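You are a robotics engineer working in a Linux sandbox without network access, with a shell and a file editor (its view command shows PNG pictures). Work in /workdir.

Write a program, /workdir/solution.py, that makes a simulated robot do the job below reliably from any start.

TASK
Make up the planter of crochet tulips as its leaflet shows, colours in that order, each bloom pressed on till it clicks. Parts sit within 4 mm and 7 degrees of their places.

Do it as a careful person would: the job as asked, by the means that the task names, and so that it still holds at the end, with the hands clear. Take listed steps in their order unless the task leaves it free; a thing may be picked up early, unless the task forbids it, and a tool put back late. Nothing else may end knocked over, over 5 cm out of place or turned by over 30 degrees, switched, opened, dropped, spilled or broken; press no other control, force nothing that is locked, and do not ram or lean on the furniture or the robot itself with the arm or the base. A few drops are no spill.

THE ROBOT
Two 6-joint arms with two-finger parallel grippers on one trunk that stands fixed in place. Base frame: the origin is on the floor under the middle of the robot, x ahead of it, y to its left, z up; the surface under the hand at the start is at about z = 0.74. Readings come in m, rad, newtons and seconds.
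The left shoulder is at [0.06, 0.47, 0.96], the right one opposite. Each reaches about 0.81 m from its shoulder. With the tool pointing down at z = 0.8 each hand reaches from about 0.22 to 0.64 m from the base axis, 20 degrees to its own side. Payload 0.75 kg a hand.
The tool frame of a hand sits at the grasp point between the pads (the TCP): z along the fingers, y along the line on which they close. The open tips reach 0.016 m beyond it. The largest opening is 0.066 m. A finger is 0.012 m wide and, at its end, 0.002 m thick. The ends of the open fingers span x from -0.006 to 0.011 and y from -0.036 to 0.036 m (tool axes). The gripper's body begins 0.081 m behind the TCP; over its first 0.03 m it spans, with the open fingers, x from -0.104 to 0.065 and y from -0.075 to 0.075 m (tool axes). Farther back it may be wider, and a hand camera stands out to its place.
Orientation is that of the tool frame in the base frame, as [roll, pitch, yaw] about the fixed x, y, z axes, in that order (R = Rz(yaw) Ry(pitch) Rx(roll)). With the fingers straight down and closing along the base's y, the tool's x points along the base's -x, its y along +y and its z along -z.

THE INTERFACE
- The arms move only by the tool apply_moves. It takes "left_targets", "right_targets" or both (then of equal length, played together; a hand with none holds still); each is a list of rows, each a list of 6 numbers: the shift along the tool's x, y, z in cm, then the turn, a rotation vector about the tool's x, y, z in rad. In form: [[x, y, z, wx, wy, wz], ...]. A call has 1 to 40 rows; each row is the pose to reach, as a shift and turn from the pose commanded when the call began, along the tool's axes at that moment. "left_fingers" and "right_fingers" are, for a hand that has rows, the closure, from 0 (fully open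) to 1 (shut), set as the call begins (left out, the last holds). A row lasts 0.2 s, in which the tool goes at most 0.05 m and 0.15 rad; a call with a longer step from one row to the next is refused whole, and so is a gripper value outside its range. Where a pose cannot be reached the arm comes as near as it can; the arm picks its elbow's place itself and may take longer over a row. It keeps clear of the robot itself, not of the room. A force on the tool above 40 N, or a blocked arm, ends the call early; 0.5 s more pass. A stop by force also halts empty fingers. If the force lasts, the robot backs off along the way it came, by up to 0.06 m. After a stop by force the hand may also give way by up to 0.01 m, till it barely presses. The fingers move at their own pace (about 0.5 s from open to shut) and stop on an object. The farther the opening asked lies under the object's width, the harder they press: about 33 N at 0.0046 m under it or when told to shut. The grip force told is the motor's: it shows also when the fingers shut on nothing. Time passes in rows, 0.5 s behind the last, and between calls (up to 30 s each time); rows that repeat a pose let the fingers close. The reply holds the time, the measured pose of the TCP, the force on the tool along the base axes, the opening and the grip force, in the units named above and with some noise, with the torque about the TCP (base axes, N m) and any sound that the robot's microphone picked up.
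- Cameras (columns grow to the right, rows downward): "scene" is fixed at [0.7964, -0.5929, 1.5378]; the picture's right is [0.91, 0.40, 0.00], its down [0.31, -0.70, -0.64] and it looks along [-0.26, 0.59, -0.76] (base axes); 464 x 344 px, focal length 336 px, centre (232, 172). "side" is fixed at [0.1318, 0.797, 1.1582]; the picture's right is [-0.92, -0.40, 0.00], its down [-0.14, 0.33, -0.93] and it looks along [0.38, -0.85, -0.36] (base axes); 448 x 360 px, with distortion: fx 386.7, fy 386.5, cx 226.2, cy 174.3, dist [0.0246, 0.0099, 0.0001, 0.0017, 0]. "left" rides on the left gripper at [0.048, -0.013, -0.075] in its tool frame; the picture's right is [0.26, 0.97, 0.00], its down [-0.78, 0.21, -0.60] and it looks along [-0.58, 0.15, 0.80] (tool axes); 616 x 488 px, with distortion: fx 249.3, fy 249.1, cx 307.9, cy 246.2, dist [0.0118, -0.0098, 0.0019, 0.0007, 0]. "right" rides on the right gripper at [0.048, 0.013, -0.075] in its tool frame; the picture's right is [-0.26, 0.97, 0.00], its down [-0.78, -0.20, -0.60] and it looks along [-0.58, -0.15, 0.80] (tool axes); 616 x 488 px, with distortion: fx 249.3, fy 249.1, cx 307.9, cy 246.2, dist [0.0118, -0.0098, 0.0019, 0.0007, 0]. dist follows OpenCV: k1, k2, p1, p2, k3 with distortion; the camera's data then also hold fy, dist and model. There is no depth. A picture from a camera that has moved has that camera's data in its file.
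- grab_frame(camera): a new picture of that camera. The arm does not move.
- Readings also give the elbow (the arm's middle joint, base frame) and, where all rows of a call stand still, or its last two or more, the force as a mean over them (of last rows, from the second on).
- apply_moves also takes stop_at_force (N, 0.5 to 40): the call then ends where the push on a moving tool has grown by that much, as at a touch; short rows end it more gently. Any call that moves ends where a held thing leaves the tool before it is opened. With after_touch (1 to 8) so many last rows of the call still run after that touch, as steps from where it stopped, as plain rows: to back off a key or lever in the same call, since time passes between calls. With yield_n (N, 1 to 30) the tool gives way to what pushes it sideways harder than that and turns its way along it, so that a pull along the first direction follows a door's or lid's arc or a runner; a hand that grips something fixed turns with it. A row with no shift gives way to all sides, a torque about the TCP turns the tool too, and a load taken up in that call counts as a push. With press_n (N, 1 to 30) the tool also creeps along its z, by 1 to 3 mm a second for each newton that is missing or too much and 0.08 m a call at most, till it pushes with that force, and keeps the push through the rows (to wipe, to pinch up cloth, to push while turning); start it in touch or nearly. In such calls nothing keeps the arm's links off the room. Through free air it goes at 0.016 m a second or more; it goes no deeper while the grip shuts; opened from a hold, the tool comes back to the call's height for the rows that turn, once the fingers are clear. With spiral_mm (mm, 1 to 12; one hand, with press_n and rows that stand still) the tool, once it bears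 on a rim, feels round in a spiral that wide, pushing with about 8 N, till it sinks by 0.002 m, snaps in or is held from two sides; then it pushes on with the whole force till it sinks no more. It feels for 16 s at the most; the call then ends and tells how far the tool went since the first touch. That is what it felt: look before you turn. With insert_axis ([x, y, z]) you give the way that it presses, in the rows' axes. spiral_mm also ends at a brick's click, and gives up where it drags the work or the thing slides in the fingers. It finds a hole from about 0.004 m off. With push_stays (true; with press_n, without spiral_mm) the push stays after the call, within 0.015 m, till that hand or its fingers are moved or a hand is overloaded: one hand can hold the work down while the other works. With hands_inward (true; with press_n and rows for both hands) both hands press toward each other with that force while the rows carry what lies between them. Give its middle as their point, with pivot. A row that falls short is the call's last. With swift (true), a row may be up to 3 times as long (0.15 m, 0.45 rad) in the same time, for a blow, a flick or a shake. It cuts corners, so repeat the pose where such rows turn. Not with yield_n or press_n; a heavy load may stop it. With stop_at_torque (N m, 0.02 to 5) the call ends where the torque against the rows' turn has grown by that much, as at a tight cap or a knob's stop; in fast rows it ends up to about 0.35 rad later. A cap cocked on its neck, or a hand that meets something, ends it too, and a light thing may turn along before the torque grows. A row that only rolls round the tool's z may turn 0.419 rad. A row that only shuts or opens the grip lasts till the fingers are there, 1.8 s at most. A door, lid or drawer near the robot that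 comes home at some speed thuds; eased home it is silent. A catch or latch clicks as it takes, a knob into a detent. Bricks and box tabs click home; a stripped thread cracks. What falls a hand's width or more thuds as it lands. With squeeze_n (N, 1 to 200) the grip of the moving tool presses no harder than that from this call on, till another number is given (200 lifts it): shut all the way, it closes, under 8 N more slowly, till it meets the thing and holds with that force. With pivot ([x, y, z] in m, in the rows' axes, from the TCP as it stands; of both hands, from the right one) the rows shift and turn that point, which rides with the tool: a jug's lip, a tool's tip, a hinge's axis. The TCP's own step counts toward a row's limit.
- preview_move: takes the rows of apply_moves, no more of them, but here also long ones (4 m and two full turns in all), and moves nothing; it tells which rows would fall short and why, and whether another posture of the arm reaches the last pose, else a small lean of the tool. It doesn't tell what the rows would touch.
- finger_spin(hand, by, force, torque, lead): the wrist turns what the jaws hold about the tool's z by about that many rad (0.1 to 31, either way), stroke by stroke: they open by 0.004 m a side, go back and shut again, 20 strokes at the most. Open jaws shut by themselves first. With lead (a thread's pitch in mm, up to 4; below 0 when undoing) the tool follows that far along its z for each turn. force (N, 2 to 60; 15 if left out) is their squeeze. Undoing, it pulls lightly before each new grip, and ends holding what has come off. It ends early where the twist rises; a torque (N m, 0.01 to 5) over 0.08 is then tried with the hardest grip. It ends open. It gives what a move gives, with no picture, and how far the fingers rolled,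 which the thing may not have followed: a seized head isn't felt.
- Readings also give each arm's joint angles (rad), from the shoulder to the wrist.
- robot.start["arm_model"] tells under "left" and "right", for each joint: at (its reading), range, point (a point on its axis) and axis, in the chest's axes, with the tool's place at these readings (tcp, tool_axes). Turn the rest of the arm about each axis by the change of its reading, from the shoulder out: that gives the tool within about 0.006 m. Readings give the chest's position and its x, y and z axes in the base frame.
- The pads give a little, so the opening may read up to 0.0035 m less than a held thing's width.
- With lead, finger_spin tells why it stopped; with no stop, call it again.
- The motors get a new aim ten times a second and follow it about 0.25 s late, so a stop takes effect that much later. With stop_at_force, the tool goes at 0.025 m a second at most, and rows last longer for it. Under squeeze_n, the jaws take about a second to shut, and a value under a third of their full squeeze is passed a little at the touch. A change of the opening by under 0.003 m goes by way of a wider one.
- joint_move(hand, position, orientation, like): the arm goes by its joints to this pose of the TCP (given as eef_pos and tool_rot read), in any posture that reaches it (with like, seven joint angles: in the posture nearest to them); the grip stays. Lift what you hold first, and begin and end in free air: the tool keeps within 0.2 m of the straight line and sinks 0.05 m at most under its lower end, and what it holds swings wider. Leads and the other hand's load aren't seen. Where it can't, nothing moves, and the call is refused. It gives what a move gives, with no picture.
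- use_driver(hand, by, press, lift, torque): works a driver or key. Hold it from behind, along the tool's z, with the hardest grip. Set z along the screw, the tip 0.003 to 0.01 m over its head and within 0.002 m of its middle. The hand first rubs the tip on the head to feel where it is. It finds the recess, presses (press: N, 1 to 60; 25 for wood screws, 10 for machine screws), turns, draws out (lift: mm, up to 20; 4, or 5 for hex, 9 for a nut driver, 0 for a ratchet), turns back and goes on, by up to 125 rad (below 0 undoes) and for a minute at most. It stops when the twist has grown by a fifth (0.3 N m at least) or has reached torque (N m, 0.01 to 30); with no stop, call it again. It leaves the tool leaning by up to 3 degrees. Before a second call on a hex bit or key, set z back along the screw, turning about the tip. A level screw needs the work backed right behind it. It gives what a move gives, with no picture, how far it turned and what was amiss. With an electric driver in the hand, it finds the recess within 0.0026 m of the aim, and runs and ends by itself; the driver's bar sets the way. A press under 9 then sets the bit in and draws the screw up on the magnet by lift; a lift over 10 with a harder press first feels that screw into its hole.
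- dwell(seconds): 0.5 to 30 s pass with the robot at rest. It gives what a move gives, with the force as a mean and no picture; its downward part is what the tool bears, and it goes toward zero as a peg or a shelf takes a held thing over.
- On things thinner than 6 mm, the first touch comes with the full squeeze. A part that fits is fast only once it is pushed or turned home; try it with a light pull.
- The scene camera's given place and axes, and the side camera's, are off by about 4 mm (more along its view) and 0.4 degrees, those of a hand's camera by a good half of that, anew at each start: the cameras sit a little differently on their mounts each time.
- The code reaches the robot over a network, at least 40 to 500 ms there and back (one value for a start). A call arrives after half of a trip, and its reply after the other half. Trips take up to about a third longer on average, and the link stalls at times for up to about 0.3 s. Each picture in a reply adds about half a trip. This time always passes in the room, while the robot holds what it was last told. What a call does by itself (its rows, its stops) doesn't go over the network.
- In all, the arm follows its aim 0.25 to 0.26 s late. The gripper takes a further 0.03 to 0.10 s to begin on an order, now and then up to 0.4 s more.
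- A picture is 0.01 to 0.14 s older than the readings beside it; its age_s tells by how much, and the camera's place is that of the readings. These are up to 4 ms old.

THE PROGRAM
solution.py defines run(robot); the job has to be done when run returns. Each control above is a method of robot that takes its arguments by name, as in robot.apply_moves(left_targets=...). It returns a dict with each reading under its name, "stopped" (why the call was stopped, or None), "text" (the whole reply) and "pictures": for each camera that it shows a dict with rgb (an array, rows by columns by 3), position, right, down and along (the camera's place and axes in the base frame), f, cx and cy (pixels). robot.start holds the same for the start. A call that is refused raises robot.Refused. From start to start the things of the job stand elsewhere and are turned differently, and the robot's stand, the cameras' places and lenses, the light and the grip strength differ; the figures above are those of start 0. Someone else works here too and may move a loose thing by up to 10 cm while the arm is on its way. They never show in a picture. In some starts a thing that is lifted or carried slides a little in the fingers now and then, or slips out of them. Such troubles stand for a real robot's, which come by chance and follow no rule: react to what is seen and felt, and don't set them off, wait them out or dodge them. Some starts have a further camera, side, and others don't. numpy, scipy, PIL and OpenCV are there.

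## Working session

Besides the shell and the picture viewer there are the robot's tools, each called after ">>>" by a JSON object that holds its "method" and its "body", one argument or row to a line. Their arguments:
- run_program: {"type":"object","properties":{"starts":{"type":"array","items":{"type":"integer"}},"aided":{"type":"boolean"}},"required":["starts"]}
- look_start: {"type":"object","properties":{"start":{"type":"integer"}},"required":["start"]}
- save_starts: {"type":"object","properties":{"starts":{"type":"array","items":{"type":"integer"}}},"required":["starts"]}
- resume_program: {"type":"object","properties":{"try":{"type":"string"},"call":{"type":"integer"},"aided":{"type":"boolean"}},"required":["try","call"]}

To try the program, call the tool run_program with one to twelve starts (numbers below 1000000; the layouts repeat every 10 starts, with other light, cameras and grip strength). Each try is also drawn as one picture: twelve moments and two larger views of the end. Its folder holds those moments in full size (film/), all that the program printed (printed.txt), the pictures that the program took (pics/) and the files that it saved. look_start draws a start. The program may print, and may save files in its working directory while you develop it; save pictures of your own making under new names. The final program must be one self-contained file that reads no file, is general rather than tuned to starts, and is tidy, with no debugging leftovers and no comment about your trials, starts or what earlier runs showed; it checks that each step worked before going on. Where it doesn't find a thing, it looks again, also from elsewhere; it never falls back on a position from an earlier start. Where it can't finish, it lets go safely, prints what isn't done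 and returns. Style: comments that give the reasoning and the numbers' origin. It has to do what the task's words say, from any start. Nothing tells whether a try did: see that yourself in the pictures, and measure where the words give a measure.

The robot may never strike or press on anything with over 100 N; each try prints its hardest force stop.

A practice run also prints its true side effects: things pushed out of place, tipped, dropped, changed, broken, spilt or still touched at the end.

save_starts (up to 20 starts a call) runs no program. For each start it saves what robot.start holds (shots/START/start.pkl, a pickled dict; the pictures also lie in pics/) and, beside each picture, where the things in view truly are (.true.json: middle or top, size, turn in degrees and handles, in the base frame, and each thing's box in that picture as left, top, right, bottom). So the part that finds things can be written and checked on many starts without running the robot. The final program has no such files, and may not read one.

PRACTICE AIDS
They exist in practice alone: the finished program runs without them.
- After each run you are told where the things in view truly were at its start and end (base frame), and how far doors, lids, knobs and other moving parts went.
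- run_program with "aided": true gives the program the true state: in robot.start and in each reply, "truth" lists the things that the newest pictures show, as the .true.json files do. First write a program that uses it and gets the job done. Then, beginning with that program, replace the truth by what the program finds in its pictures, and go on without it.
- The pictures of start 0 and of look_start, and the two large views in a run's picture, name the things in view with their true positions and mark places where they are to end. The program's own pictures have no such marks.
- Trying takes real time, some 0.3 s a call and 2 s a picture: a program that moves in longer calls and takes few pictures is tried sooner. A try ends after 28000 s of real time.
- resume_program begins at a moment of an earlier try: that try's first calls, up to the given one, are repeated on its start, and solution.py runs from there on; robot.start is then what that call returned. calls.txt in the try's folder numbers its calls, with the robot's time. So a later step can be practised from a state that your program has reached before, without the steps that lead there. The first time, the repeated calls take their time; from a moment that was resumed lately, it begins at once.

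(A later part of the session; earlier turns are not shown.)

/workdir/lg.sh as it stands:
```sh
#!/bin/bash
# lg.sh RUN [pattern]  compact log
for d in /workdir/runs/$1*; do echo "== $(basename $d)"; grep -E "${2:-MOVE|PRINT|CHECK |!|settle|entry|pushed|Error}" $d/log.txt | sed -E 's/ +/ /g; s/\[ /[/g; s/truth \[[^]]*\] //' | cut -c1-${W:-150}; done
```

>>> {"method": "run_program", "body": {
  "starts": [115,119,122,123,124,125,126,127,128,130],
  "aided": true
}}

```text
start 115: the program ran to its end; ended at 5087 s after 2432 calls; force stops 0; side effects: none; picture: runs/051_start115/film.png
truly, at the start (base frame, m): clay planter middle [0.59, -0.024, 0.763], turned 88.0 degrees; soil pad middle [0.339, -0.002, 0.766], turned 9.0 degrees; tulip stem middle [0.478, 0.177, 0.814], turned -90.0 degrees; leaf pair middle [0.345, 0.363, 0.776], turned -59.0 degrees; tulip stem middle [0.517, 0.176, 0.814], turned -90.0 degrees; leaf pair middle [0.304, 0.205, 0.776], turned -84.0 degrees; tulip stem middle [0.563, 0.174, 0.814], turned -90.0 degrees; leaf pair middle [0.734, 0.217, 0.776], turned 3.0 degrees; tulip stem middle [0.601, 0.176, 0.814], turned -90.0 degrees; leaf pair middle [0.547, 0.349, 0.776], turned 93.0 degrees; tulip stem middle [0.645, 0.173, 0.814], turned -90.0 degrees; leaf pair middle [0.676, 0.344, 0.776], turned 12.0 degrees; crochet toadstool middle [0.438, 0.11, 0.769], turned 42.0 degrees; tulip bloom middle [0.301, -0.261, 0.76], turned 16.0 degrees; tulip bloom middle [0.329, -0.117, 0.76], turned 115.0 degrees; tulip bloom middle [0.441, -0.404, 0.76], turned 166.0 degrees
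truly, at the end (base frame, m): clay planter middle [0.524, -0.028, 0.763], turned 73.0 degrees; soil pad middle [0.643, -0.355, 0.766], turned -34.0 degrees; tulip stem middle [0.478, 0.177, 0.814], turned -90.0 degrees; leaf pair middle [0.345, 0.363, 0.776], turned -59.0 degrees; tulip stem middle [0.517, 0.176, 0.814], turned -90.0 degrees; leaf pair middle [0.304, 0.205, 0.776], turned -84.0 degrees; tulip stem middle [0.563, 0.174, 0.814], turned -90.0 degrees; leaf pair middle [0.734, 0.217, 0.776], turned 3.0 degrees; tulip stem middle [0.601, 0.176, 0.814], turned -90.0 degrees; leaf pair middle [0.547, 0.349, 0.776], turned 93.0 degrees; tulip stem middle [0.645, 0.173, 0.814], turned -90.0 degrees; leaf pair middle [0.676, 0.344, 0.776], turned 12.0 degrees; crochet toadstool middle [0.438, 0.11, 0.769], turned 42.0 degrees; tulip bloom middle [0.301, -0.261, 0.76], turned 16.0 degrees; tulip bloom middle [0.329, -0.117, 0.76], turned 115.0 degrees; tulip bloom middle [0.441, -0.404, 0.76], turned 166.0 degrees
The leaflet shows, from the left: red, yellow, purple, white, pink
Trouble: the pad slipped out of the fingers.
The white bloom has left its place.
Trouble: the white bloom is not where it was.
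Trouble: there is no way to fit the pad.
Giving up: too much went wrong

start 119: the program ran to its end; ended at 2041 s after 1011 calls; force stops 0; side effects: none; picture: runs/051_start119/film.png
truly, at the start (base frame, m): clay planter middle [0.565, 0.077, 0.763], turned -91.0 degrees; soil pad middle [0.454, 0.103, 0.766], turned -93.0 degrees; tulip stem middle [0.485, 0.309, 0.814], turned -88.0 degrees; leaf pair middle [0.489, 0.397, 0.776], turned -10.0 degrees; tulip stem middle [0.524, 0.309, 0.814], turned -88.0 degrees; leaf pair middle [0.587, 0.378, 0.776], turned 84.0 degrees; tulip stem middle [0.57, 0.31, 0.814], turned -88.0 degrees; leaf pair middle [0.736, 0.338, 0.776], turned 22.0 degrees; tulip stem middle [0.608, 0.313, 0.814], turned -88.0 degrees; leaf pair middle [0.404, 0.498, 0.776], turned 170.0 degrees; tulip stem middle [0.652, 0.312, 0.814], turned -88.0 degrees; leaf pair middle [0.671, 0.44, 0.776], turned -90.0 degrees; crochet toadstool middle [0.673, 0.166, 0.769], turned -114.0 degrees; tulip bloom middle [0.63, -0.302, 0.76], turned -135.0 degrees; tulip bloom middle [0.391, -0.168, 0.76], turned 75.0 degrees; tulip bloom middle [0.647, -0.024, 0.76], turned 13.0 degrees
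truly, at the end (base frame, m): clay planter middle [0.346, 0.041, 0.763], turned -106.0 degrees; soil pad middle [0.347, 0.042, 0.774], turned -106.0 degrees; tulip stem middle [0.335, -0.032, 0.843], turned 120.0 degrees; leaf pair middle [0.362, 0.064, 0.836], turned 75.0 degrees; tulip stem middle [0.333, 0.021, 0.831], turned 117.0 degrees; leaf pair middle [0.36, 0.117, 0.836], turned -105.0 degrees; tulip stem middle [0.363, 0.065, 0.832], turned 107.0 degrees; leaf pair middle [0.333, 0.021, 0.836], turned 76.0 degrees; tulip stem middle [0.36, 0.117, 0.843], turned 100.0 degrees; leaf pair middle [0.389, 0.161, 0.836], turned -105.0 degrees; tulip stem middle [0.389, 0.161, 0.821], turned 161.0 degrees; leaf pair middle [0.336, -0.032, 0.836], turned -107.0 degrees; crochet toadstool middle [0.306, -0.076, 0.809], turned -118.0 degrees; tulip bloom middle [0.389, 0.161, 0.897], turned -58.0 degrees; tulip bloom middle [0.36, 0.117, 0.919], turned -14.0 degrees; tulip bloom middle [0.364, 0.065, 0.907], turned 80.0 degrees
The leaflet shows, from the left: red, yellow, purple, white, pink
Trouble: the pad slipped out of the fingers.
The yellow bloom has left its place.
Trouble: the yellow bloom is not where it was.
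END done=17/17

start 122: the program ran to its end; ended at 2203 s after 1012 calls; force stops 0; side effects: none; picture: runs/051_start122/film.png
truly, at the start (base frame, m): clay planter middle [0.444, 0.168, 0.763], turned 176.0 degrees; soil pad middle [0.441, -0.073, 0.766], turned 21.0 degrees; tulip stem middle [0.45, 0.268, 0.814], turned -87.0 degrees; leaf pair middle [0.233, 0.22, 0.776], turned -113.0 degrees; tulip stem middle [0.489, 0.269, 0.814], turned -87.0 degrees; leaf pair middle [0.614, 0.403, 0.776], turned -87.0 degrees; tulip stem middle [0.535, 0.269, 0.814], turned -87.0 degrees; leaf pair middle [0.663, 0.153, 0.776], turned -31.0 degrees; tulip stem middle [0.573, 0.273, 0.814], turned -87.0 degrees; leaf pair middle [0.483, 0.363, 0.776], turned 136.0 degrees; tulip stem middle [0.617, 0.272, 0.814], turned -87.0 degrees; leaf pair middle [0.764, 0.476, 0.776], turned 132.0 degrees; crochet toadstool middle [0.712, 0.357, 0.769], turned 106.0 degrees; tulip bloom middle [0.592, 0.06, 0.76], turned 83.0 degrees; tulip bloom middle [0.677, -0.156, 0.76], turned -151.0 degrees; tulip bloom middle [0.576, -0.259, 0.76], turned 87.0 degrees
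truly, at the end (base frame, m): clay planter middle [0.426, 0.082, 0.763], turned -168.0 degrees; soil pad middle [0.427, 0.082, 0.774], turned 12.0 degrees; tulip stem middle [0.552, 0.1, 0.821], turned 179.0 degrees; leaf pair middle [0.356, 0.059, 0.836], turned 11.0 degrees; tulip stem middle [0.499, 0.105, 0.843], turned -104.0 degrees; leaf pair middle [0.453, 0.078, 0.836], turned -170.0 degrees; tulip stem middle [0.454, 0.079, 0.831], turned -97.0 degrees; leaf pair middle [0.401, 0.084, 0.836], turned 12.0 degrees; tulip stem middle [0.401, 0.085, 0.831], turned -101.0 degrees; leaf pair middle [0.552, 0.099, 0.836], turned 12.0 degrees; tulip stem middle [0.356, 0.059, 0.843], turned -96.0 degrees; leaf pair middle [0.5, 0.105, 0.836], turned 12.0 degrees; crochet toadstool middle [0.303, 0.064, 0.809], turned -170.0 degrees; tulip bloom middle [0.552, 0.1, 0.897], turned -133.0 degrees; tulip bloom middle [0.499, 0.105, 0.919], turned -97.0 degrees; tulip bloom middle [0.454, 0.079, 0.907], turned -175.0 degrees
The leaflet shows, from the left: red, yellow, purple, white, pink
Trouble: something keeps the hand from the red bloom.
END done=17/17

start 123: the program ran to its end; ended at 2790 s after 1248 calls; force stops 0; side effects: none; picture: runs/051_start123/film.png
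truly, at the start (base frame, m): clay planter middle [0.614, 0.125, 0.763], turned -92.0 degrees; soil pad middle [0.443, 0.074, 0.766], turned 88.0 degrees; tulip stem middle [0.442, 0.349, 0.814], turned -96.0 degrees; leaf pair middle [0.43, 0.582, 0.776], turned -70.0 degrees; tulip stem middle [0.481, 0.343, 0.814], turned -96.0 degrees; leaf pair middle [0.449, 0.495, 0.776], turned -157.0 degrees; tulip stem middle [0.527, 0.337, 0.814], turned -96.0 degrees; leaf pair middle [0.782, 0.479, 0.776], turned 158.0 degrees; tulip stem middle [0.565, 0.334, 0.814], turned -96.0 degrees; leaf pair middle [0.713, 0.41, 0.776], turned 2.0 degrees; tulip stem middle [0.608, 0.327, 0.814], turned -96.0 degrees; leaf pair middle [0.555, 0.427, 0.776], turned -130.0 degrees; crochet toadstool middle [0.517, 0.222, 0.769], turned -120.0 degrees; tulip bloom middle [0.282, 0.041, 0.76], turned 172.0 degrees; tulip bloom middle [0.726, -0.18, 0.76], turned 17.0 degrees; tulip bloom middle [0.49, -0.265, 0.76], turned 145.0 degrees
truly, at the end (base frame, m): clay planter middle [0.435, 0.048, 0.763], turned -105.0 degrees; soil pad middle [0.435, 0.046, 0.774], turned 75.0 degrees; tulip stem middle [0.423, -0.029, 0.844], turned 123.0 degrees; leaf pair middle [0.423, -0.029, 0.836], turned -106.0 degrees; tulip stem middle [0.421, 0.025, 0.831], turned 122.0 degrees; leaf pair middle [0.474, 0.166, 0.836], turned 77.0 degrees; tulip stem middle [0.449, 0.069, 0.831], turned 128.0 degrees; leaf pair middle [0.421, 0.024, 0.836], turned -104.0 degrees; tulip stem middle [0.474, 0.166, 0.821], turned 145.0 degrees; leaf pair middle [0.446, 0.121, 0.836], turned 76.0 degrees; tulip stem middle [0.446, 0.122, 0.843], turned -120.0 degrees; leaf pair middle [0.45, 0.069,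 0.836], turned -105.0 degrees; crochet toadstool middle [0.396, -0.073, 0.809], turned -145.0 degrees; tulip bloom middle [0.474, 0.166, 0.897], turned -177.0 degrees; tulip bloom middle [0.446, 0.122, 0.919], turned 14.0 degrees; tulip bloom middle [0.449, 0.069, 0.907], turned -128.0 degrees
The leaflet shows, from the left: red, yellow, purple, white, pink
Trouble: the yellow bloom did not go in.
END done=16/17

start 124: the program ran to its end; ended at 1739 s after 849 calls; force stops 0; side effects: none; picture: runs/051_start124/film.png
truly, at the start (base frame, m): clay planter middle [0.573, 0.125, 0.763], turned -84.0 degrees; soil pad middle [0.354, 0.069, 0.766], turned -96.0 degrees; tulip stem middle [0.52, 0.367, 0.814], turned -85.0 degrees; leaf pair middle [0.355, 0.431, 0.776], turned 179.0 degrees; tulip stem middle [0.559, 0.369, 0.814], turned -85.0 degrees; leaf pair middle [0.625, 0.471, 0.776], turned 77.0 degrees; tulip stem middle [0.605, 0.372, 0.814], turned -85.0 degrees; leaf pair middle [0.438, 0.556, 0.776], turned -121.0 degrees; tulip stem middle [0.643, 0.376, 0.814], turned -85.0 degrees; leaf pair middle [0.685, 0.568, 0.776], turned -90.0 degrees; tulip stem middle [0.687, 0.377, 0.814], turned -85.0 degrees; leaf pair middle [0.675, 0.281, 0.776], turned 137.0 degrees; crochet toadstool middle [0.423, 0.267, 0.769], turned 83.0 degrees; tulip bloom middle [0.678, 0.066, 0.76], turned -35.0 degrees; tulip bloom middle [0.478, 0.071, 0.76], turned 116.0 degrees; tulip bloom middle [0.449, -0.131, 0.76], turned -20.0 degrees
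truly, at the end (base frame, m): clay planter middle [0.35, 0.124, 0.763], turned -84.0 degrees; soil pad middle [0.349, 0.123, 0.774], turned -84.0 degrees; tulip stem middle [0.365, 0.049, 0.843], turned 99.0 degrees; leaf pair middle [0.344, 0.248, 0.836], turned 96.0 degrees; tulip stem middle [0.344, 0.097, 0.831], turned 84.0 degrees; leaf pair middle [0.365, 0.049, 0.836], turned 97.0 degrees; tulip stem middle [0.355, 0.148, 0.831], turned 91.0 degrees; leaf pair middle [0.355, 0.149, 0.836], turned -84.0 degrees; tulip stem middle [0.334, 0.196, 0.843], turned 70.0 degrees; leaf pair middle [0.334, 0.196, 0.836], turned -84.0 degrees; tulip stem middle [0.344, 0.248, 0.821], turned -115.0 degrees; leaf pair middle [0.344, 0.097, 0.836], turned -82.0 degrees; crochet toadstool middle [0.355, -0.003, 0.809], turned 95.0 degrees; tulip bloom middle [0.344, 0.248, 0.897], turned -121.0 degrees; tulip bloom middle [0.334, 0.196, 0.919], turned 179.0 degrees; tulip bloom middle [0.355, 0.148, 0.907], turned 47.0 degrees
The leaflet shows, from the left: red, yellow, purple, white, pink
END done=17/17

start 125: the program ran to its end; ended at 2504 s after 1288 calls; force stops 0; side effects: none; picture: runs/051_start125/film.png
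truly, at the start (base frame, m): clay planter middle [0.59, -0.024, 0.763], turned 88.0 degrees; soil pad middle [0.339, -0.002, 0.766], turned 9.0 degrees; tulip stem middle [0.478, 0.177, 0.814], turned -90.0 degrees; leaf pair middle [0.345, 0.363, 0.776], turned -59.0 degrees; tulip stem middle [0.517, 0.176, 0.814], turned -90.0 degrees; leaf pair middle [0.304, 0.205, 0.776], turned -84.0 degrees; tulip stem middle [0.563, 0.174, 0.814], turned -90.0 degrees; leaf pair middle [0.734, 0.217, 0.776], turned 3.0 degrees; tulip stem middle [0.601, 0.176, 0.814], turned -90.0 degrees; leaf pair middle [0.547, 0.349, 0.776], turned 93.0 degrees; tulip stem middle [0.645, 0.173, 0.814], turned -90.0 degrees; leaf pair middle [0.676, 0.344, 0.776], turned 12.0 degrees; crochet toadstool middle [0.438, 0.11, 0.769], turned 42.0 degrees; tulip bloom middle [0.301, -0.261, 0.76], turned 16.0 degrees; tulip bloom middle [0.329, -0.117, 0.76], turned 115.0 degrees; tulip bloom middle [0.441, -0.404, 0.76], turned 166.0 degrees
truly, at the end (base frame, m): clay planter middle [0.525, -0.03, 0.763], turned 72.0 degrees; soil pad middle [0.525, -0.03, 0.774], turned -108.0 degrees; tulip stem middle [0.51, -0.104, 0.843], turned -154.0 degrees; leaf pair middle [0.51, -0.105, 0.836], turned 73.0 degrees; tulip stem middle [0.509, -0.051, 0.831], turned -125.0 degrees; leaf pair middle [0.572, 0.086, 0.836], turned 72.0 degrees; tulip stem middle [0.541, -0.008, 0.831], turned -124.0 degrees; leaf pair middle [0.51, -0.052, 0.836], turned 72.0 degrees; tulip stem middle [0.571, 0.086, 0.821], turned -82.0 degrees; leaf pair middle [0.541, -0.009, 0.836], turned 73.0 degrees; tulip stem middle [0.541, 0.044, 0.843], turned -33.0 degrees; leaf pair middle [0.541, 0.043, 0.836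], turned -107.0 degrees; crochet toadstool middle [0.479, -0.146, 0.809], turned -7.0 degrees; tulip bloom middle [0.571, 0.086, 0.897], turned 133.0 degrees; tulip bloom middle [0.54, 0.044, 0.919], turned 123.0 degrees; tulip bloom middle [0.541, -0.008, 0.907], turned 75.0 degrees
The leaflet shows, from the left: red, yellow, purple, white, pink
Trouble: the pad slipped out of the fingers.
The pink bloom has left its place.
While fitting the stem: something holds the left hand back.
Trouble: the stem did not go in.
The toadstool has left its place.
Trouble: the hand missed the leaf pair.
Trouble: something keeps the hand from the leaf pair.
Trouble: the leaf pair did not go in.
END done=17/17

start 126: the program ran to its end; ended at 2286 s after 1195 calls; force stops 0; side effects: none; picture: runs/051_start126/film.png
truly, at the start (base frame, m): clay planter middle [0.615, -0.139, 0.763], turned -83.0 degrees; soil pad middle [0.486, -0.126, 0.766], turned -97.0 degrees; tulip stem middle [0.489, 0.164, 0.814], turned -87.0 degrees; leaf pair middle [0.47, 0.248, 0.776], turned 45.0 degrees; tulip stem middle [0.528, 0.164, 0.814], turned -87.0 degrees; leaf pair middle [0.354, 0.034, 0.776], turned 88.0 degrees; tulip stem middle [0.574, 0.165, 0.814], turned -87.0 degrees; leaf pair middle [0.337, 0.167, 0.776], turned -29.0 degrees; tulip stem middle [0.612, 0.168, 0.814], turned -87.0 degrees; leaf pair middle [0.511, 0.362, 0.776], turned 134.0 degrees; tulip stem middle [0.655, 0.168, 0.814], turned -87.0 degrees; leaf pair middle [0.728, 0.273, 0.776], turned 161.0 degrees; crochet toadstool middle [0.582, 0.278, 0.769], turned -56.0 degrees; tulip bloom middle [0.344, -0.325, 0.76], turned -48.0 degrees; tulip bloom middle [0.278, -0.172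, 0.76], turned -99.0 degrees; tulip bloom middle [0.306, -0.059, 0.76], turned 17.0 degrees
truly, at the end (base frame, m): clay planter middle [0.548, -0.026, 0.763], turned -129.0 degrees; soil pad middle [0.548, -0.026, 0.774], turned 51.0 degrees; tulip stem middle [0.508, -0.091, 0.844], turned -154.0 degrees; leaf pair middle [0.588, 0.037, 0.836], turned 50.0 degrees; tulip stem middle [0.632, 0.066, 0.821], turned -113.0 degrees; leaf pair middle [0.632, 0.066, 0.836], turned 51.0 degrees; tulip stem middle [0.57, -0.012, 0.831], turned -166.0 degrees; leaf pair middle [0.57, -0.012, 0.836], turned -128.0 degrees; tulip stem middle [0.526, -0.041, 0.831], turned -170.0 degrees; leaf pair middle [0.508, -0.09, 0.836], turned -128.0 degrees; tulip stem middle [0.588, 0.037, 0.843], turned -111.0 degrees; leaf pair middle [0.527, -0.041, 0.836], turned -129.0 degrees; crochet toadstool middle [0.463, -0.119, 0.809], turned -6.0 degrees; tulip bloom middle [0.631, 0.066, 0.897], turned -115.0 degrees; tulip bloom middle [0.588, 0.037, 0.919], turned 149.0 degrees; tulip bloom middle [0.57, -0.012, 0.907], turned -99.0 degrees
The leaflet shows, from the left: red, yellow, purple, white, pink
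Trouble: the pad did not go in.
Trouble: the pad did not go in.
Trouble: the pad did not go in.
While fitting the purple bloom: something holds the right hand back.
Trouble: the purple bloom did not go in.
While fitting the purple bloom: something holds the right hand back.
Trouble: the purple bloom did not go in.
The white bloom has left its place.
Trouble: the white bloom is not where it was.
END done=17/17

start 127: the program ran to its end; ended at 1817 s after 893 calls; force stops 0; side effects: none; picture: runs/051_start127/film.png
truly, at the start (base frame, m): clay planter middle [0.566, -0.049, 0.763], turned -90.0 degrees; soil pad middle [0.37, -0.101, 0.766], turned 90.0 degrees; tulip stem middle [0.484, 0.203, 0.814], turned -95.0 degrees; leaf pair middle [0.315, 0.316, 0.776], turned 87.0 degrees; tulip stem middle [0.523, 0.198, 0.814], turned -95.0 degrees; leaf pair middle [0.417, 0.376, 0.776], turned -30.0 degrees; tulip stem middle [0.569, 0.193, 0.814], turned -95.0 degrees; leaf pair middle [0.758, 0.277, 0.776], turned 51.0 degrees; tulip stem middle [0.607, 0.192, 0.814], turned -95.0 degrees; leaf pair middle [0.209, 0.154, 0.776], turned -130.0 degrees; tulip stem middle [0.65, 0.185, 0.814], turned -95.0 degrees; leaf pair middle [0.641, 0.388, 0.776], turned -10.0 degrees; crochet toadstool middle [0.557, 0.272, 0.769], turned 133.0 degrees; tulip bloom middle [0.488, -0.346, 0.76], turned -44.0 degrees; tulip bloom middle [0.443, -0.244, 0.76], turned -79.0 degrees; tulip bloom middle [0.639, -0.07, 0.76], turned 5.0 degrees
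truly, at the end (base frame, m): clay planter middle [0.392, -0.008, 0.763], turned -121.0 degrees; soil pad middle [0.392, -0.007, 0.774], turned 59.0 degrees; tulip stem middle [0.361, -0.075, 0.843], turned -138.0 degrees; leaf pair middle [0.372, -0.025, 0.836], turned 59.0 degrees; tulip stem middle [0.373, -0.025, 0.832], turned 146.0 degrees; leaf pair middle [0.412, 0.01, 0.836], turned 60.0 degrees; tulip stem middle [0.412, 0.01, 0.831], turned 144.0 degrees; leaf pair middle [0.424, 0.061, 0.836], turned 58.0 degrees; tulip stem middle [0.463, 0.096, 0.821], turned 163.0 degrees; leaf pair middle [0.464, 0.096, 0.836], turned 60.0 degrees; tulip stem middle [0.424, 0.061, 0.843], turned -122.0 degrees; leaf pair middle [0.361, -0.076, 0.836], turned 60.0 degrees; crochet toadstool middle [0.321, -0.111, 0.809], turned 87.0 degrees; tulip bloom middle [0.463, 0.096, 0.897], turned -123.0 degrees; tulip bloom middle [0.424, 0.061, 0.919], turned 152.0 degrees; tulip bloom middle [0.412, 0.01, 0.907], turned 48.0 degrees
The leaflet shows, from the left: red, yellow, purple, white, pink
END done=17/17

start 128: the program ran to its end; ended at 2292 s after 1070 calls; force stops 0; side effects: none; picture: runs/051_start128/film.png
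truly, at the start (base frame, m): clay planter middle [0.552, -0.06, 0.763], turned 96.0 degrees; soil pad middle [0.445, 0.05, 0.766], turned -90.0 degrees; tulip stem middle [0.471, 0.261, 0.814], turned -94.0 degrees; leaf pair middle [0.522, 0.429, 0.776], turned 74.0 degrees; tulip stem middle [0.51, 0.258, 0.814], turned -94.0 degrees; leaf pair middle [0.532, 0.152, 0.776], turned 177.0 degrees; tulip stem middle [0.556, 0.253, 0.814], turned -94.0 degrees; leaf pair middle [0.292, 0.219, 0.776], turned 61.0 degrees; tulip stem middle [0.594, 0.252, 0.814], turned -94.0 degrees; leaf pair middle [0.623, 0.383, 0.776], turned -104.0 degrees; tulip stem middle [0.637, 0.246, 0.814], turned -94.0 degrees; leaf pair middle [0.382, 0.434, 0.776], turned 154.0 degrees; crochet toadstool middle [0.676, 0.141, 0.769], turned -6.0 degrees; tulip bloom middle [0.674, -0.175, 0.76], turned 35.0 degrees; tulip bloom middle [0.384, -0.167, 0.76], turned -82.0 degrees; tulip bloom middle [0.674, 0.052, 0.76], turned -55.0 degrees
truly, at the end (base frame, m): clay planter middle [0.35, 0.032, 0.763], turned 65.0 degrees; soil pad middle [0.349, 0.033, 0.774], turned -115.0 degrees; tulip stem middle [0.325, -0.039, 0.843], turned 121.0 degrees; leaf pair middle [0.325, -0.039, 0.836], turned 65.0 degrees; tulip stem middle [0.332, 0.014, 0.831], turned 110.0 degrees; leaf pair middle [0.367, 0.051, 0.836], turned -111.0 degrees; tulip stem middle [0.367, 0.052, 0.831], turned 119.0 degrees; leaf pair middle [0.332, 0.013, 0.836], turned 67.0 degrees; tulip stem middle [0.409, 0.143, 0.821], turned 140.0 degrees; leaf pair middle [0.374, 0.104, 0.836], turned -112.0 degrees; tulip stem middle [0.373, 0.104, 0.843], turned -40.0 degrees; leaf pair middle [0.409, 0.142, 0.836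], turned 65.0 degrees; crochet toadstool middle [0.29, -0.078, 0.809], turned 36.0 degrees; tulip bloom middle [0.409, 0.143, 0.897], turned 35.0 degrees; tulip bloom middle [0.373, 0.104, 0.919], turned 128.0 degrees; tulip bloom middle [0.367, 0.052, 0.907], turned -5.0 degrees
The leaflet shows, from the left: red, yellow, purple, white, pink
Trouble: there is no free way for the right arm.
END done=17/17

start 130: the program ran to its end; ended at 1862 s after 935 calls; force stops 0; side effects: none; picture: runs/051_start130/film.png
truly, at the start (base frame, m): clay planter middle [0.561, -0.029, 0.763], turned -94.0 degrees; soil pad middle [0.449, -0.032, 0.766], turned -95.0 degrees; tulip stem middle [0.484, 0.173, 0.814], turned -87.0 degrees; leaf pair middle [0.385, 0.372, 0.776], turned 102.0 degrees; tulip stem middle [0.524, 0.174, 0.814], turned -87.0 degrees; leaf pair middle [0.629, 0.311, 0.776], turned 122.0 degrees; tulip stem middle [0.57, 0.175, 0.814], turned -87.0 degrees; leaf pair middle [0.752, 0.285, 0.776], turned -144.0 degrees; tulip stem middle [0.608, 0.178, 0.814], turned -87.0 degrees; leaf pair middle [0.435, 0.265, 0.776], turned -83.0 degrees; tulip stem middle [0.651, 0.177, 0.814], turned -87.0 degrees; leaf pair middle [0.543, 0.359, 0.776], turned -13.0 degrees; crochet toadstool middle [0.364, 0.159, 0.769], turned 75.0 degrees; tulip bloom middle [0.646, -0.225, 0.76], turned 17.0 degrees; tulip bloom middle [0.481, -0.249, 0.76], turned 111.0 degrees; tulip bloom middle [0.545, -0.308, 0.76], turned 111.0 degrees
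truly, at the end (base frame, m): clay planter middle [0.446, -0.031, 0.763], turned -111.0 degrees; soil pad middle [0.446, -0.031, 0.774], turned -111.0 degrees; tulip stem middle [0.427, -0.104, 0.843], turned 174.0 degrees; leaf pair middle [0.465, 0.041, 0.836], turned -110.0 degrees; tulip stem middle [0.43, -0.052, 0.831], turned -125.0 degrees; leaf pair middle [0.427, -0.105, 0.836], turned 70.0 degrees; tulip stem middle [0.462, -0.011, 0.831], turned -170.0 degrees; leaf pair middle [0.43, -0.052, 0.836], turned -111.0 degrees; tulip stem middle [0.498, 0.082, 0.821], turned 162.0 degrees; leaf pair middle [0.499, 0.083, 0.836], turned -109.0 degrees; tulip stem middle [0.465, 0.042, 0.843], turned -87.0 degrees; leaf pair middle [0.462, -0.011, 0.836], turned -112.0 degrees; crochet toadstool middle [0.394, -0.146, 0.809], turned 143.0 degrees; tulip bloom middle [0.498, 0.082, 0.897], turned 68.0 degrees; tulip bloom middle [0.465, 0.042, 0.919], turned -161.0 degrees; tulip bloom middle [0.462, -0.011, 0.907], turned -147.0 degrees
The leaflet shows, from the left: red, yellow, purple, white, pink
END done=17/17
```

```bash
cd /workdir; W=150 ./lg.sh 051_start115 'MOVE|PRINT|SITE' | head -42; W=170 ./lg.sh 051_start123 'MOVE (adj|\w+ bloom|toad)|PRINT|CHECK 1[1-5]|plumb' | tail -60
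```

```text
== 051_start115
[66 141s] PRINT The leaflet shows, from the left: red, yellow, purple, white, pink
[66 141s] SITE [52. -2. 74.] 73.18268656280421 True
[66 141s] MOVE pad right 3.8 from [34.1 -0.2] rest [64.2 -37.3] h-12 t25 at [0. 0. 42.]
[85 209s] MOVE drag right [52. -2. 74.]
[102 247s] MOVE pad right 1.5 from [64.4 -37.2] slot 0 [52.7 -2.7] h72 t45 at [0. 0. 49.]
[117 285s] MOVE DROP pad 0.71 [55.8 -13.9 91.8] yaw 51
[119 288s] PRINT Trouble: the pad slipped out of the fingers.
[183 424s] MOVE found pad [66.4 -23. 76.5] up [0. -1. 0.1] d[-1.3 -1.2 -1.9] yaw71.0 tilt180 z[0.74, 0.792]
[183 424s] MOVE white bloom right 2.6 from [51.4 -25.3] rest [49.8 -25.2] h79 t35 at [0. 0. 24.]
[186 460s] PRINT The white bloom has left its place.
[186 460s] PRINT Trouble: the white bloom is not where it was.
[250 596s] MOVE found white bloom [47.9 -41.3 75.7] up [-1. 0.2 0.1] d[-57.9 11.2 0.6] yaw166.0 tilt0 z[0.74, 0.78]
[250 596s] PRINT Trouble: there is no way to fit the pad.
[312 755s] MOVE found pad [64.1 -22.2 79.3] up [-0. 0. -1.] d[-2.3 -1. -0.9] yaw71.0 tilt180 z[0.74, 0.792]
[312 755s] MOVE rough pad right 0.6 d0.4 w54 from [64.1 -22.2 79.3] h75 t45 at [0. -0. 14.]
[329 823s] MOVE rough pad right 0.4 d0.4 w54 from [66.1 -33.6 79.4] h-34 t45 at [-0. -0. 14.]
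[345 861s] MOVE white bloom right 3.1 from [47.9 -41.3] rest [51.8 -37.9] h103 t52 at [0. 0. 24.]
[365 932s] MOVE white bloom right 2.6 from [52. -38.] rest [54.6 -41.5] h72 t35 at [0. 0. 24.]
[383 970s] MOVE white bloom right 2.5 from [54.9 -41.5] rest [55.4 -41.8] h70 t35 at [0. 0. 24.]
[400 1004s] MOVE white bloom right 2.5 from [55.7 -41.7] rest [55.3 -41.5] h66 t35 at [0. 0. 24.]
[418 1040s] MOVE white bloom right 2.6 from [55.5 -41.3] rest [53.2 -40.2] h108 t35 at [0. 0. 24.]
[435 1077s] MOVE white bloom right 2.5 from [53.2 -40.2] rest [53.9 -41.1] h77 t35 at [0. 0. 24.]
[452 1114s] MOVE white bloom right 2.5 from [54.1 -40.9] rest [55.6 -41.9] h67 t35 at [0. 0. 24.]
[469 1147s] MOVE white bloom right 2.5 from [55.8 -41.7] rest [55.7 -41.9] h68 t35 at [0. 0. 24.]
[485 1180s] MOVE white bloom right 2.6 from [55.9 -41.9] rest [54.6 -41.6] h71 t35 at [0. 0. 24.]
[503 1216s] MOVE white bloom right 2.6 from [54.6 -41.7] rest [53. -39.9] h69 t35 at [0. 0. 24.]
[520 1249s] MOVE white bloom right 2.5 from [53.2 -39.6] rest [53.3 -40.4] h73 t35 at [0. 0. 24.]
[542 1292s] MOVE white bloom right 2.5 from [53.6 -40.4] rest [53.2 -40.8] h68 t35 at [0. 0. 24.]
[559 1327s] MOVE white bloom right 2.5 from [53.2 -40.5] rest [53.6 -40.9] h61 t35 at [0. 0. 24.]
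[578 1363s] MOVE white bloom right 2.5 from [53.8 -40.8] rest [54.2 -40.7] h54 t35 at [0. 0. 24.]
[595 1397s] MOVE white bloom right 2.6 from [54.4 -40.4] rest [53.2 -39.2] h66 t35 at [0. 0. 24.]
[614 1435s] MOVE white bloom right 2.5 from [53.4 -39.1] rest [53.8 -40.4] h64 t35 at [0. 0. 24.]
[634 1473s] MOVE white bloom right 2.6 from [53.9 -40.7] rest [52.7 -42. ] h81 t35 at [0. 0. 24.]
[652 1509s] MOVE white bloom right 2.6 from [53. -41.7] rest [52.9 -40.4] h70 t35 at [0. 0. 24.]
[669 1544s] MOVE white bloom right 2.5 from [52.9 -40.2] rest [53.1 -41.5] h75 t35 at [0. 0. 24.]
[689 1582s] MOVE white bloom right 2.5 from [53.2 -41.6] rest [53.8 -40.6] h54 t35 at [0. 0. 24.]
[707 1618s] MOVE white bloom right 2.5 from [54.1 -40.7] rest [53.7 -42. ] h54 t35 at [0. 0. 24.]
[726 1656s] MOVE white bloom right 2.6 from [53.8 -41.9] rest [53.1 -40.6] h66 t35 at [0. 0. 24.]
[743 1690s] MOVE white bloom right 2.5 from [53.1 -40.9] rest [53.4 -40.8] h63 t35 at [0. 0. 24.]
[762 1726s] MOVE white bloom right 2.5 from [53.7 -40.6] rest [53.7 -40.8] h62 t35 at [0. 0. 24.]
[781 1763s] MOVE white bloom right 2.5 from [53.8 -40.6] rest [54.8 -40.8] h61 t35 at [0. 0. 24.]
[933 2030s] CHECK 15 pink bloom 0.4 False [-4.6 -1.6 1.6] [0.7 -2. -0. ] d[37.8 95.8 -14.8] yaw-129.0 tilt0 z[0.887, 0.927]
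[933 2030s] MOVE adjust 15 pink bloom right 0.0 h72 t35
[955 2063s] plumb [-3.6 2.2 0.7] -> [-0.1 0. 0.7]
[959 2070s] CHECK 15 pink bloom 0.4 True [-1.8 0.5 -0.4] [-0.2 -0.6 -0. ] d[36.4 95.7 -12.6] yaw-128.0 tilt0 z[0.887, 0.927]
[975 2126s] CHECK 11 red bloom 0.2 True [0.1 0.8 0.4] [-0.1 -0.7 -0. ] d[5.7 -3.1 -1.2] yaw-177.0 tilt0 z[0.877, 0.917]
[975 2126s] CHECK 12 yellow bloom 0.3 True [0.1 1.1 -0. ] [-0.6 -0.3 0. ] d[5.8 -3.1 -0.7] yaw14.0 tilt0 z[0.899, 0.939]
[975 2126s] CHECK 13 purple bloom 0.3 True [0.2 0.5 0.2] [-0.4 0.2 0. ] d[5.8 -3.1 -1. ] yaw-128.0 tilt0 z[0.887, 0.927]
[975 2126s] CHECK 14 white bloom 0.4 False [-0.1 -2.6 0.2] [1.3 -0.2 -0. ] d[34.4 44.3 -0.9] yaw-128.0 tilt0 z[0.887, 0.927]
[975 2126s] CHECK 15 pink bloom 0.3 False [-4.3 -2.5 1.5] [1.5 -1.8 -0. ] d[35.9 96.7 -14. ] yaw-128.0 tilt0 z[0.887, 0.927]
[980 2146s] CHECK 14 white bloom 0.4 False [0.7 -2.3 1.3] [0.6 0.2 -0. ] d[33.6 43.6 -1.7] yaw-128.0 tilt0 z[0.887, 0.927]
[980 2146s] MOVE adjust 14 white bloom left 0.5 h-22 t62
[996 2176s] plumb [-0.8 -1.6 0.7] -> [-0. -0.3 0.7]
[1000 2182s] CHECK 14 white bloom 0.5 True [-0.2 1.1 1.1] [-0.6 -0.1 0. ] d[35.7 40.8 -1.2] yaw-128.0 tilt0 z[0.887, 0.927]
[1006 2208s] CHECK 15 pink bloom 0.3 False [-3.9 -2.4 1.1] [1.3 -1.8 -0. ] d[36.6 96.7 -14.4] yaw-128.0 tilt0 z[0.887, 0.927]
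[1006 2208s] MOVE adjust 15 pink bloom right 0.0 h73 t35
[1025 2237s] plumb [-2.7 -0.1 0.7] -> [-0.1 0.3 1.5]
[1029 2243s] CHECK 15 pink bloom 0.4 True [-1.1 -1.4 -0.1] [0.8 -0.8 -0. ] d[36.2 97. -12.9] yaw-128.0 tilt0 z[0.887, 0.927]
[1045 2297s] CHECK 11 red bloom 0.3 True [0.3 0.7 0.4] [-0.2 0.1 0. ] d[5.8 -3. -0.9] yaw-177.0 tilt0 z[0.877, 0.917]
[1045 2297s] CHECK 12 yellow bloom 0.2 True [0.5 0.8 0.2] [-0.2 0.8 0. ] d[6. -2.8 -0.7] yaw14.0 tilt0 z[0.899, 0.939]
[1045 2297s] CHECK 13 purple bloom 0.3 True [1. 0.5 0.6] [-0. 0.7 0. ] d[5.9 -3.1 -1.1] yaw-128.0 tilt0 z[0.887, 0.927]
[1045 2297s] CHECK 14 white bloom 0.3 True [0.8 1. 0.5] [-0.4 0.2 0. ] d[34.4 40.5 -1.1] yaw-128.0 tilt0 z[0.887, 0.927]
[1045 2297s] CHECK 15 pink bloom 0.2 False [-3.8 -3.3 1.2] [1.6 -1.9 -0. ] d[36.4 97.2 -13.8] yaw-128.0 tilt0 z[0.887, 0.927]
[1049 2309s] CHECK 15 pink bloom 0.3 False [-3.6 -3.5 1.1] [1.8 -1.3 -0. ] d[35.8 97.6 -14.4] yaw-128.0 tilt0 z[0.887, 0.927]
[1049 2309s] MOVE adjust 15 pink bloom right 0.0 h74 t35
[1066 2334s] plumb [-3.7 -1.9 0.3] -> [0. 0.3 0.3]
[1070 2339s] CHECK 15 pink bloom 0.4 False [-3.7 -2.3 0.1] [1.1 -1.9 -0. ] d[37.2 96.7 -13.2] yaw-128.0 tilt0 z[0.887, 0.927]
[1076 2356s] CHECK 15 pink bloom 0.4 False [-5.4 -2.7 1.3] [1.5 -1.6 0. ] d[37.7 96.9 -14.2] yaw-128.0 tilt0 z[0.887, 0.927]
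[1076 2356s] MOVE adjust 15 pink bloom right 0.0 h73 t35
[1094 2385s] plumb [-4.7 -0. 1.2] -> [-0.3 0.6 1.1]
[1098 2391s] CHECK 15 pink bloom 0.4 True [0.6 -1.3 0.3] [0.8 0.5 -0. ] d[31.9 97.5 -13. ] yaw-128.0 tilt0 z[0.887, 0.927]
[1114 2447s] CHECK 11 red bloom 0.3 True [0.1 0.6 0.3] [-0.1 -0.2 0. ] d[5.5 -2.3 -1. ] yaw-177.0 tilt0 z[0.877, 0.917]
[1114 2447s] CHECK 12 yellow bloom 0.3 True [0.6 0.8 -0.1] [-0.2 0.6 0. ] d[5.4 -3.3 -0.7] yaw14.0 tilt0 z[0.899, 0.939]
[1114 2447s] CHECK 13 purple bloom 0.3 True [0.6 0.4 0.6] [-0.4 0.7 0. ] d[5.9 -3.4 -1.4] yaw-128.0 tilt0 z[0.887, 0.927]
[1114 2447s] CHECK 14 white bloom 0.5 True [0.6 0.6 0.1] [-0.5 0.2 0. ] d[34.1 40.4 -0.9] yaw-128.0 tilt0 z[0.887, 0.927]
[1114 2447s] CHECK 15 pink bloom 0.3 False [0.3 -4.6 1.2] [2.2 -0.1 -0. ] d[31.8 98.2 -14.1] yaw-128.0 tilt0 z[0.887, 0.927]
[1117 2457s] CHECK 15 pink bloom 0.3 False [0.2 -4.3 1.2] [1.9 -0.4 -0. ] d[32.3 98.1 -14.6] yaw-128.0 tilt0 z[0.887, 0.927]
[1117 2457s] MOVE adjust 15 pink bloom right 0.0 h75 t35
[1131 2480s] plumb [0.7 -0.2 0.5] -> [0.5 -0. 0.8]
[1135 2486s] CHECK 15 pink bloom 0.4 True [0.4 -1.2 -0.1] [0.8 0.3 -0. ] d[32.6 98.1 -13.2] yaw-128.0 tilt0 z[0.887, 0.927]
[1151 2542s] CHECK 11 red bloom 0.3 True [-0. 0.9 0.8] [-0.2 -0.7 -0. ] d[5.6 -2.1 -1.1] yaw-177.0 tilt0 z[0.877, 0.917]
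[1151 2542s] CHECK 12 yellow bloom 0.3 True [-0.1 1.1 0.7] [-0.4 -0.2 -0. ] d[5.9 -3. -0.9] yaw14.0 tilt0 z[0.899, 0.939]
[1151 2542s] CHECK 13 purple bloom 0.3 True [0. 1. 1.3] [-0.4 -0.1 -0. ] d[6.3 -3.4 -1.6] yaw-128.0 tilt0 z[0.887, 0.927]
[1151 2542s] CHECK 14 white bloom 0.3 True [-0.3 1.4 1.4] [-0.7 -0.4 -0. ] d[34.8 40.3 -1.6] yaw-128.0 tilt0 z[0.887, 0.927]
[1151 2542s] CHECK 15 pink bloom 0.3 False [-0.4 -4.1 1.7] [2.1 0.1 -0. ] d[32.1 98.1 -14. ] yaw-128.0 tilt0 z[0.887, 0.927]
[1155 2559s] CHECK 15 pink bloom 0.3 False [-0.5 -4.3 1.4] [2. -0.4 -0. ] d[32.8 98.1 -14.4] yaw-128.0 tilt0 z[0.887, 0.927]
[1155 2559s] MOVE adjust 15 pink bloom right 0.0 h75 t35
[1173 2584s] plumb [0.1 -2.4 0.7] -> [0.7 0.1 0.1]
[1177 2590s] CHECK 15 pink bloom 0.3 True [0.2 -1. -0.7] [0.6 0.4 0. ] d[34.5 95.9 -13. ] yaw-128.0 tilt0 z[0.887, 0.927]
[1193 2641s] CHECK 11 red bloom 0.3 True [0.4 0.9 0. ] [-0.5 -0.2 0. ] d[5.3 -2.9 -0.9] yaw-178.0 tilt0 z[0.877, 0.917]
[1193 2641s] CHECK 12 yellow bloom 0.3 True [0.1 1. 0. ] [-0.2 0.2 0. ] d[5.8 -2.9 -0.8] yaw14.0 tilt0 z[0.899, 0.939]
[1193 2641s] CHECK 13 purple bloom 0.5 True [0.4 0.9 1. ] [-0.5 0.1 0. ] d[6.2 -3.1 -1.7] yaw-128.0 tilt0 z[0.887, 0.927]
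[1193 2641s] CHECK 14 white bloom 0.4 True [0.5 1.1 0.5] [-0.5 -0.1 0. ] d[34.5 40.8 -1.2] yaw-128.0 tilt0 z[0.887, 0.927]
[1193 2641s] CHECK 15 pink bloom 0.4 False [-2. -2.5 1.4] [1.2 -0.7 -0. ] d[34.2 96.9 -13.9] yaw-128.0 tilt0 z[0.887, 0.927]
[1193 2641s] MOVE toadstool left 0.5 from [56.8 51.5] slot 16 [38.8 -6.9] h0 t55 at [0. 0. 45.5]
[1247 2782s] CHECK 11 red bloom 0.3 True [-0.2 0.9 0.9] [-0.7 -0.3 0. ] d[6.1 -3.2 -1.4] yaw-177.0 tilt0 z[0.877, 0.917]
[1247 2782s] CHECK 12 yellow bloom 0.2 True [0.1 0.9 0.3] [0.2 0.3 -0. ] d[6.3 -2.8 -0.9] yaw14.0 tilt0 z[0.899, 0.939]
[1247 2782s] CHECK 13 purple bloom 0.3 True [0.6 0.3 0.6] [0.1 0.8 -0. ] d[6.1 -2.8 -1.3] yaw-128.0 tilt0 z[0.887, 0.927]
[1247 2782s] CHECK 14 white bloom 0.3 True [0.4 0.9 0.4] [-0.4 0.4 0. ] d[34.6 40.7 -1.1] yaw-128.0 tilt0 z[0.887, 0.927]
[1247 2782s] CHECK 15 pink bloom 0.3 False [-2.1 -3. 1.5] [1.6 -1.1 -0. ] d[34.4 97. -14. ] yaw-128.0 tilt0 z[0.887, 0.927]
[1247 2782s] PRINT END done=16/17
```

```bash
cd /workdir && W=140 ./lg.sh 051_start126 'MOVE|PRINT|SITE|tip|entry|pushed|lower|settle|CHECK 0' | sed -n '1,52p'
```

```text
== 051_start126
[66 118s] PRINT The leaflet shows, from the left: red, yellow, purple, white, pink
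[66 118s] SITE [54. -2. 74.] 52.0775800151858 True
[66 118s] MOVE pad right 3.5 from [48.7 -12.4] rest [37.1 -41.8] h-130 t10 at [0. 0. 42.]
[88 189s] MOVE drag right [54. -2. 74.]
[106 229s] MOVE pad right 1.8 from [37.1 -41.8] slot 0 [54.5 -2.5] h52 t36 at [0. 0. 42.]
[123 269s] tip [-0.5 1.2 -1.4] [0.3 0.3 -0.1] [-9.5, -6.5, -0.2]
[126 274s] tip [-1.7 0.7 -1.6] [0.4 0.3 -0.1] [1.9, 0.6, 1.5]
[129 279s] tip [-1.4 1.5 -1.6] [-0.1 0.2 0.4] [-12.5, -10.3, 1.3]
[130 281s] tip [-1.1 0.8 -2.6] [0.3 0.4 0.1] [11.8, 10.2, -3.6]
[131 282s] tip [-1.1 -1. -1.7] [-0.1 0.3 0. ] [0.3, -0.4, 2.1]
[132 284s] tip [-0.8 0.3 -2. ] [0.3 0.2 -0. ] [10.8, 9.9, -4.4]
[133 286s] tip [-0.4 -0.2 -0.7] [0. 0.4 0.2] [8.9, 9.1, -3.9]
[133 286s] entry [-0.2 -0.5 20.3]
[138 291s] lower 9.3/-4 9.7/-3 5.7/-3 5.5/-3 5.5/-0
[140 291s] pushed [-1.7 -0.8 16.6] F None
[141 297s] PRINT Trouble: the pad did not go in.
[143 308s] MOVE pad right 1.6 from [54.3 -2.6] slot 0 [54.4 -2.5] h51 t36 at [-0.2 -0.6 42.3]
[150 325s] tip [-1.1 -0.4 -1.6] [0.2 0.4 0.1] [2.1, 1.3, 1.7]
[152 329s] tip [-1.1 -0.9 -0.9] [-0.3 0.2 -0.2] [2.5, -0.1, 1.9]
[154 332s] tip [-0.9 -3.4 0.6] [-0. 0.2 -0.2] [-7.9, -9.4, 1.1]
[155 334s] tip [1.6 -2.7 4.3] [-0.3 -0.5 0. ] [-12.5, -10.9, 2.3]
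[156 336s] tip [3. -0.9 7.2] [-0.2 -1.1 -0.2] [-2.0, -1.2, 5.7]
[157 339s] tip [5.9 -1.7 13.6] [-0.4 -1.4 -0.1] [-0.1, 0.9, 11.8]
[158 341s] tip [8.8 -1.7 16.4] [-0.6 -2.1 -0. ] [2.5, 2.5, 11.1]
[158 341s] entry [6.7 5.8 37.5]
[163 347s] lower 26.5/11 26.4/14 26.3/14 26.3/13 26.4/14
[165 347s] pushed [4.6 4.3 38.1] F None
[166 352s] PRINT Trouble: the pad did not go in.
[168 362s] MOVE pad right 2.1 from [55. -1.9] slot 0 [54.4 -2.5] h52 t39 at [-0.2 -0.7 41.9]
[175 380s] tip [-0.6 -2. -0.4] [0. -0.1 -0.1] [1.6, 1.1, 1.3]
[178 385s] tip [-0.6 -0.8 -1.6] [-0.1 0.1 -0.2] [2.9, 1.9, 1.4]
[180 389s] tip [-0.8 -0.7 -0.6] [-0. 0.3 -0.3] [-7.2, -8.5, 1.5]
[181 391s] tip [-0.8 -1.3 -0.2] [-0.2 -0. -0.2] [-9.3, -7.1, -0.1]
[182 393s] tip [-0.7 -0.5 -0. ] [0.1 0.2 -0.1] [-9.6, -7.8, 0.7]
[183 395s] tip [-0.4 -0.1 -1.2] [0.2 0.2 -0.2] [9.6, 8.9, -4.9]
[184 396s] tip [-0.1 0.9 -1.4] [0.3 0.2 -0.2] [10.3, 8.6, -5.8]
[184 396s] entry [-0.8 0.4 19.6]
[189 402s] lower 8.6/-6 8.5/-4 6.5/-4 6.9/-2 6.6/0
[191 402s] pushed [-2.1 -0.3 17.3] F None
[192 407s] PRINT Trouble: the pad did not go in.
[194 418s] MOVE pad right 2.1 from [54.6 -2.2] slot 0 [54.8 -2.2] h52 t39 at [-0.3 -0.6 41.9]
[201 436s] tip [-0.1 -1.3 -0.9] [-0.1 -0.1 -0. ] [1.6, 0.2, 2.3]
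[204 440s] tip [-0. -0.9 -0.5] [-0.1 -0.1 -0.1] [0.8, 1.5, 2.0]
[205 442s] tip [1.4 -1.7 -1.4] [-0.2 -0.2 0. ] [9.8, 10.2, -6.2]
[206 444s] tip [1.3 0.1 0.3] [-0. -0.1 0.1] [-5.3, -2.7, 1.8]
[207 446s] tip [0.9 1.5 1.2] [-0. -0.2 -0.1] [0.6, 2.3, 2.1]
[208 448s] tip [0. -0.1 -0.9] [-0.2 -0. -0. ] [-8.6, -7.3, 0.8]
[209 450s] tip [-1.4 0.4 -1.4] [0.1 0.1 -0.1] [-8.5, -5.7, 0.5]
[209 450s] entry [-1.3 -0.9 19.6]
[213 454s] lower 8.6/0 3.0/1 0.4/2 -2.2/2
[215 454s] pushed [-0.3 -0.9 8.8] F None
```

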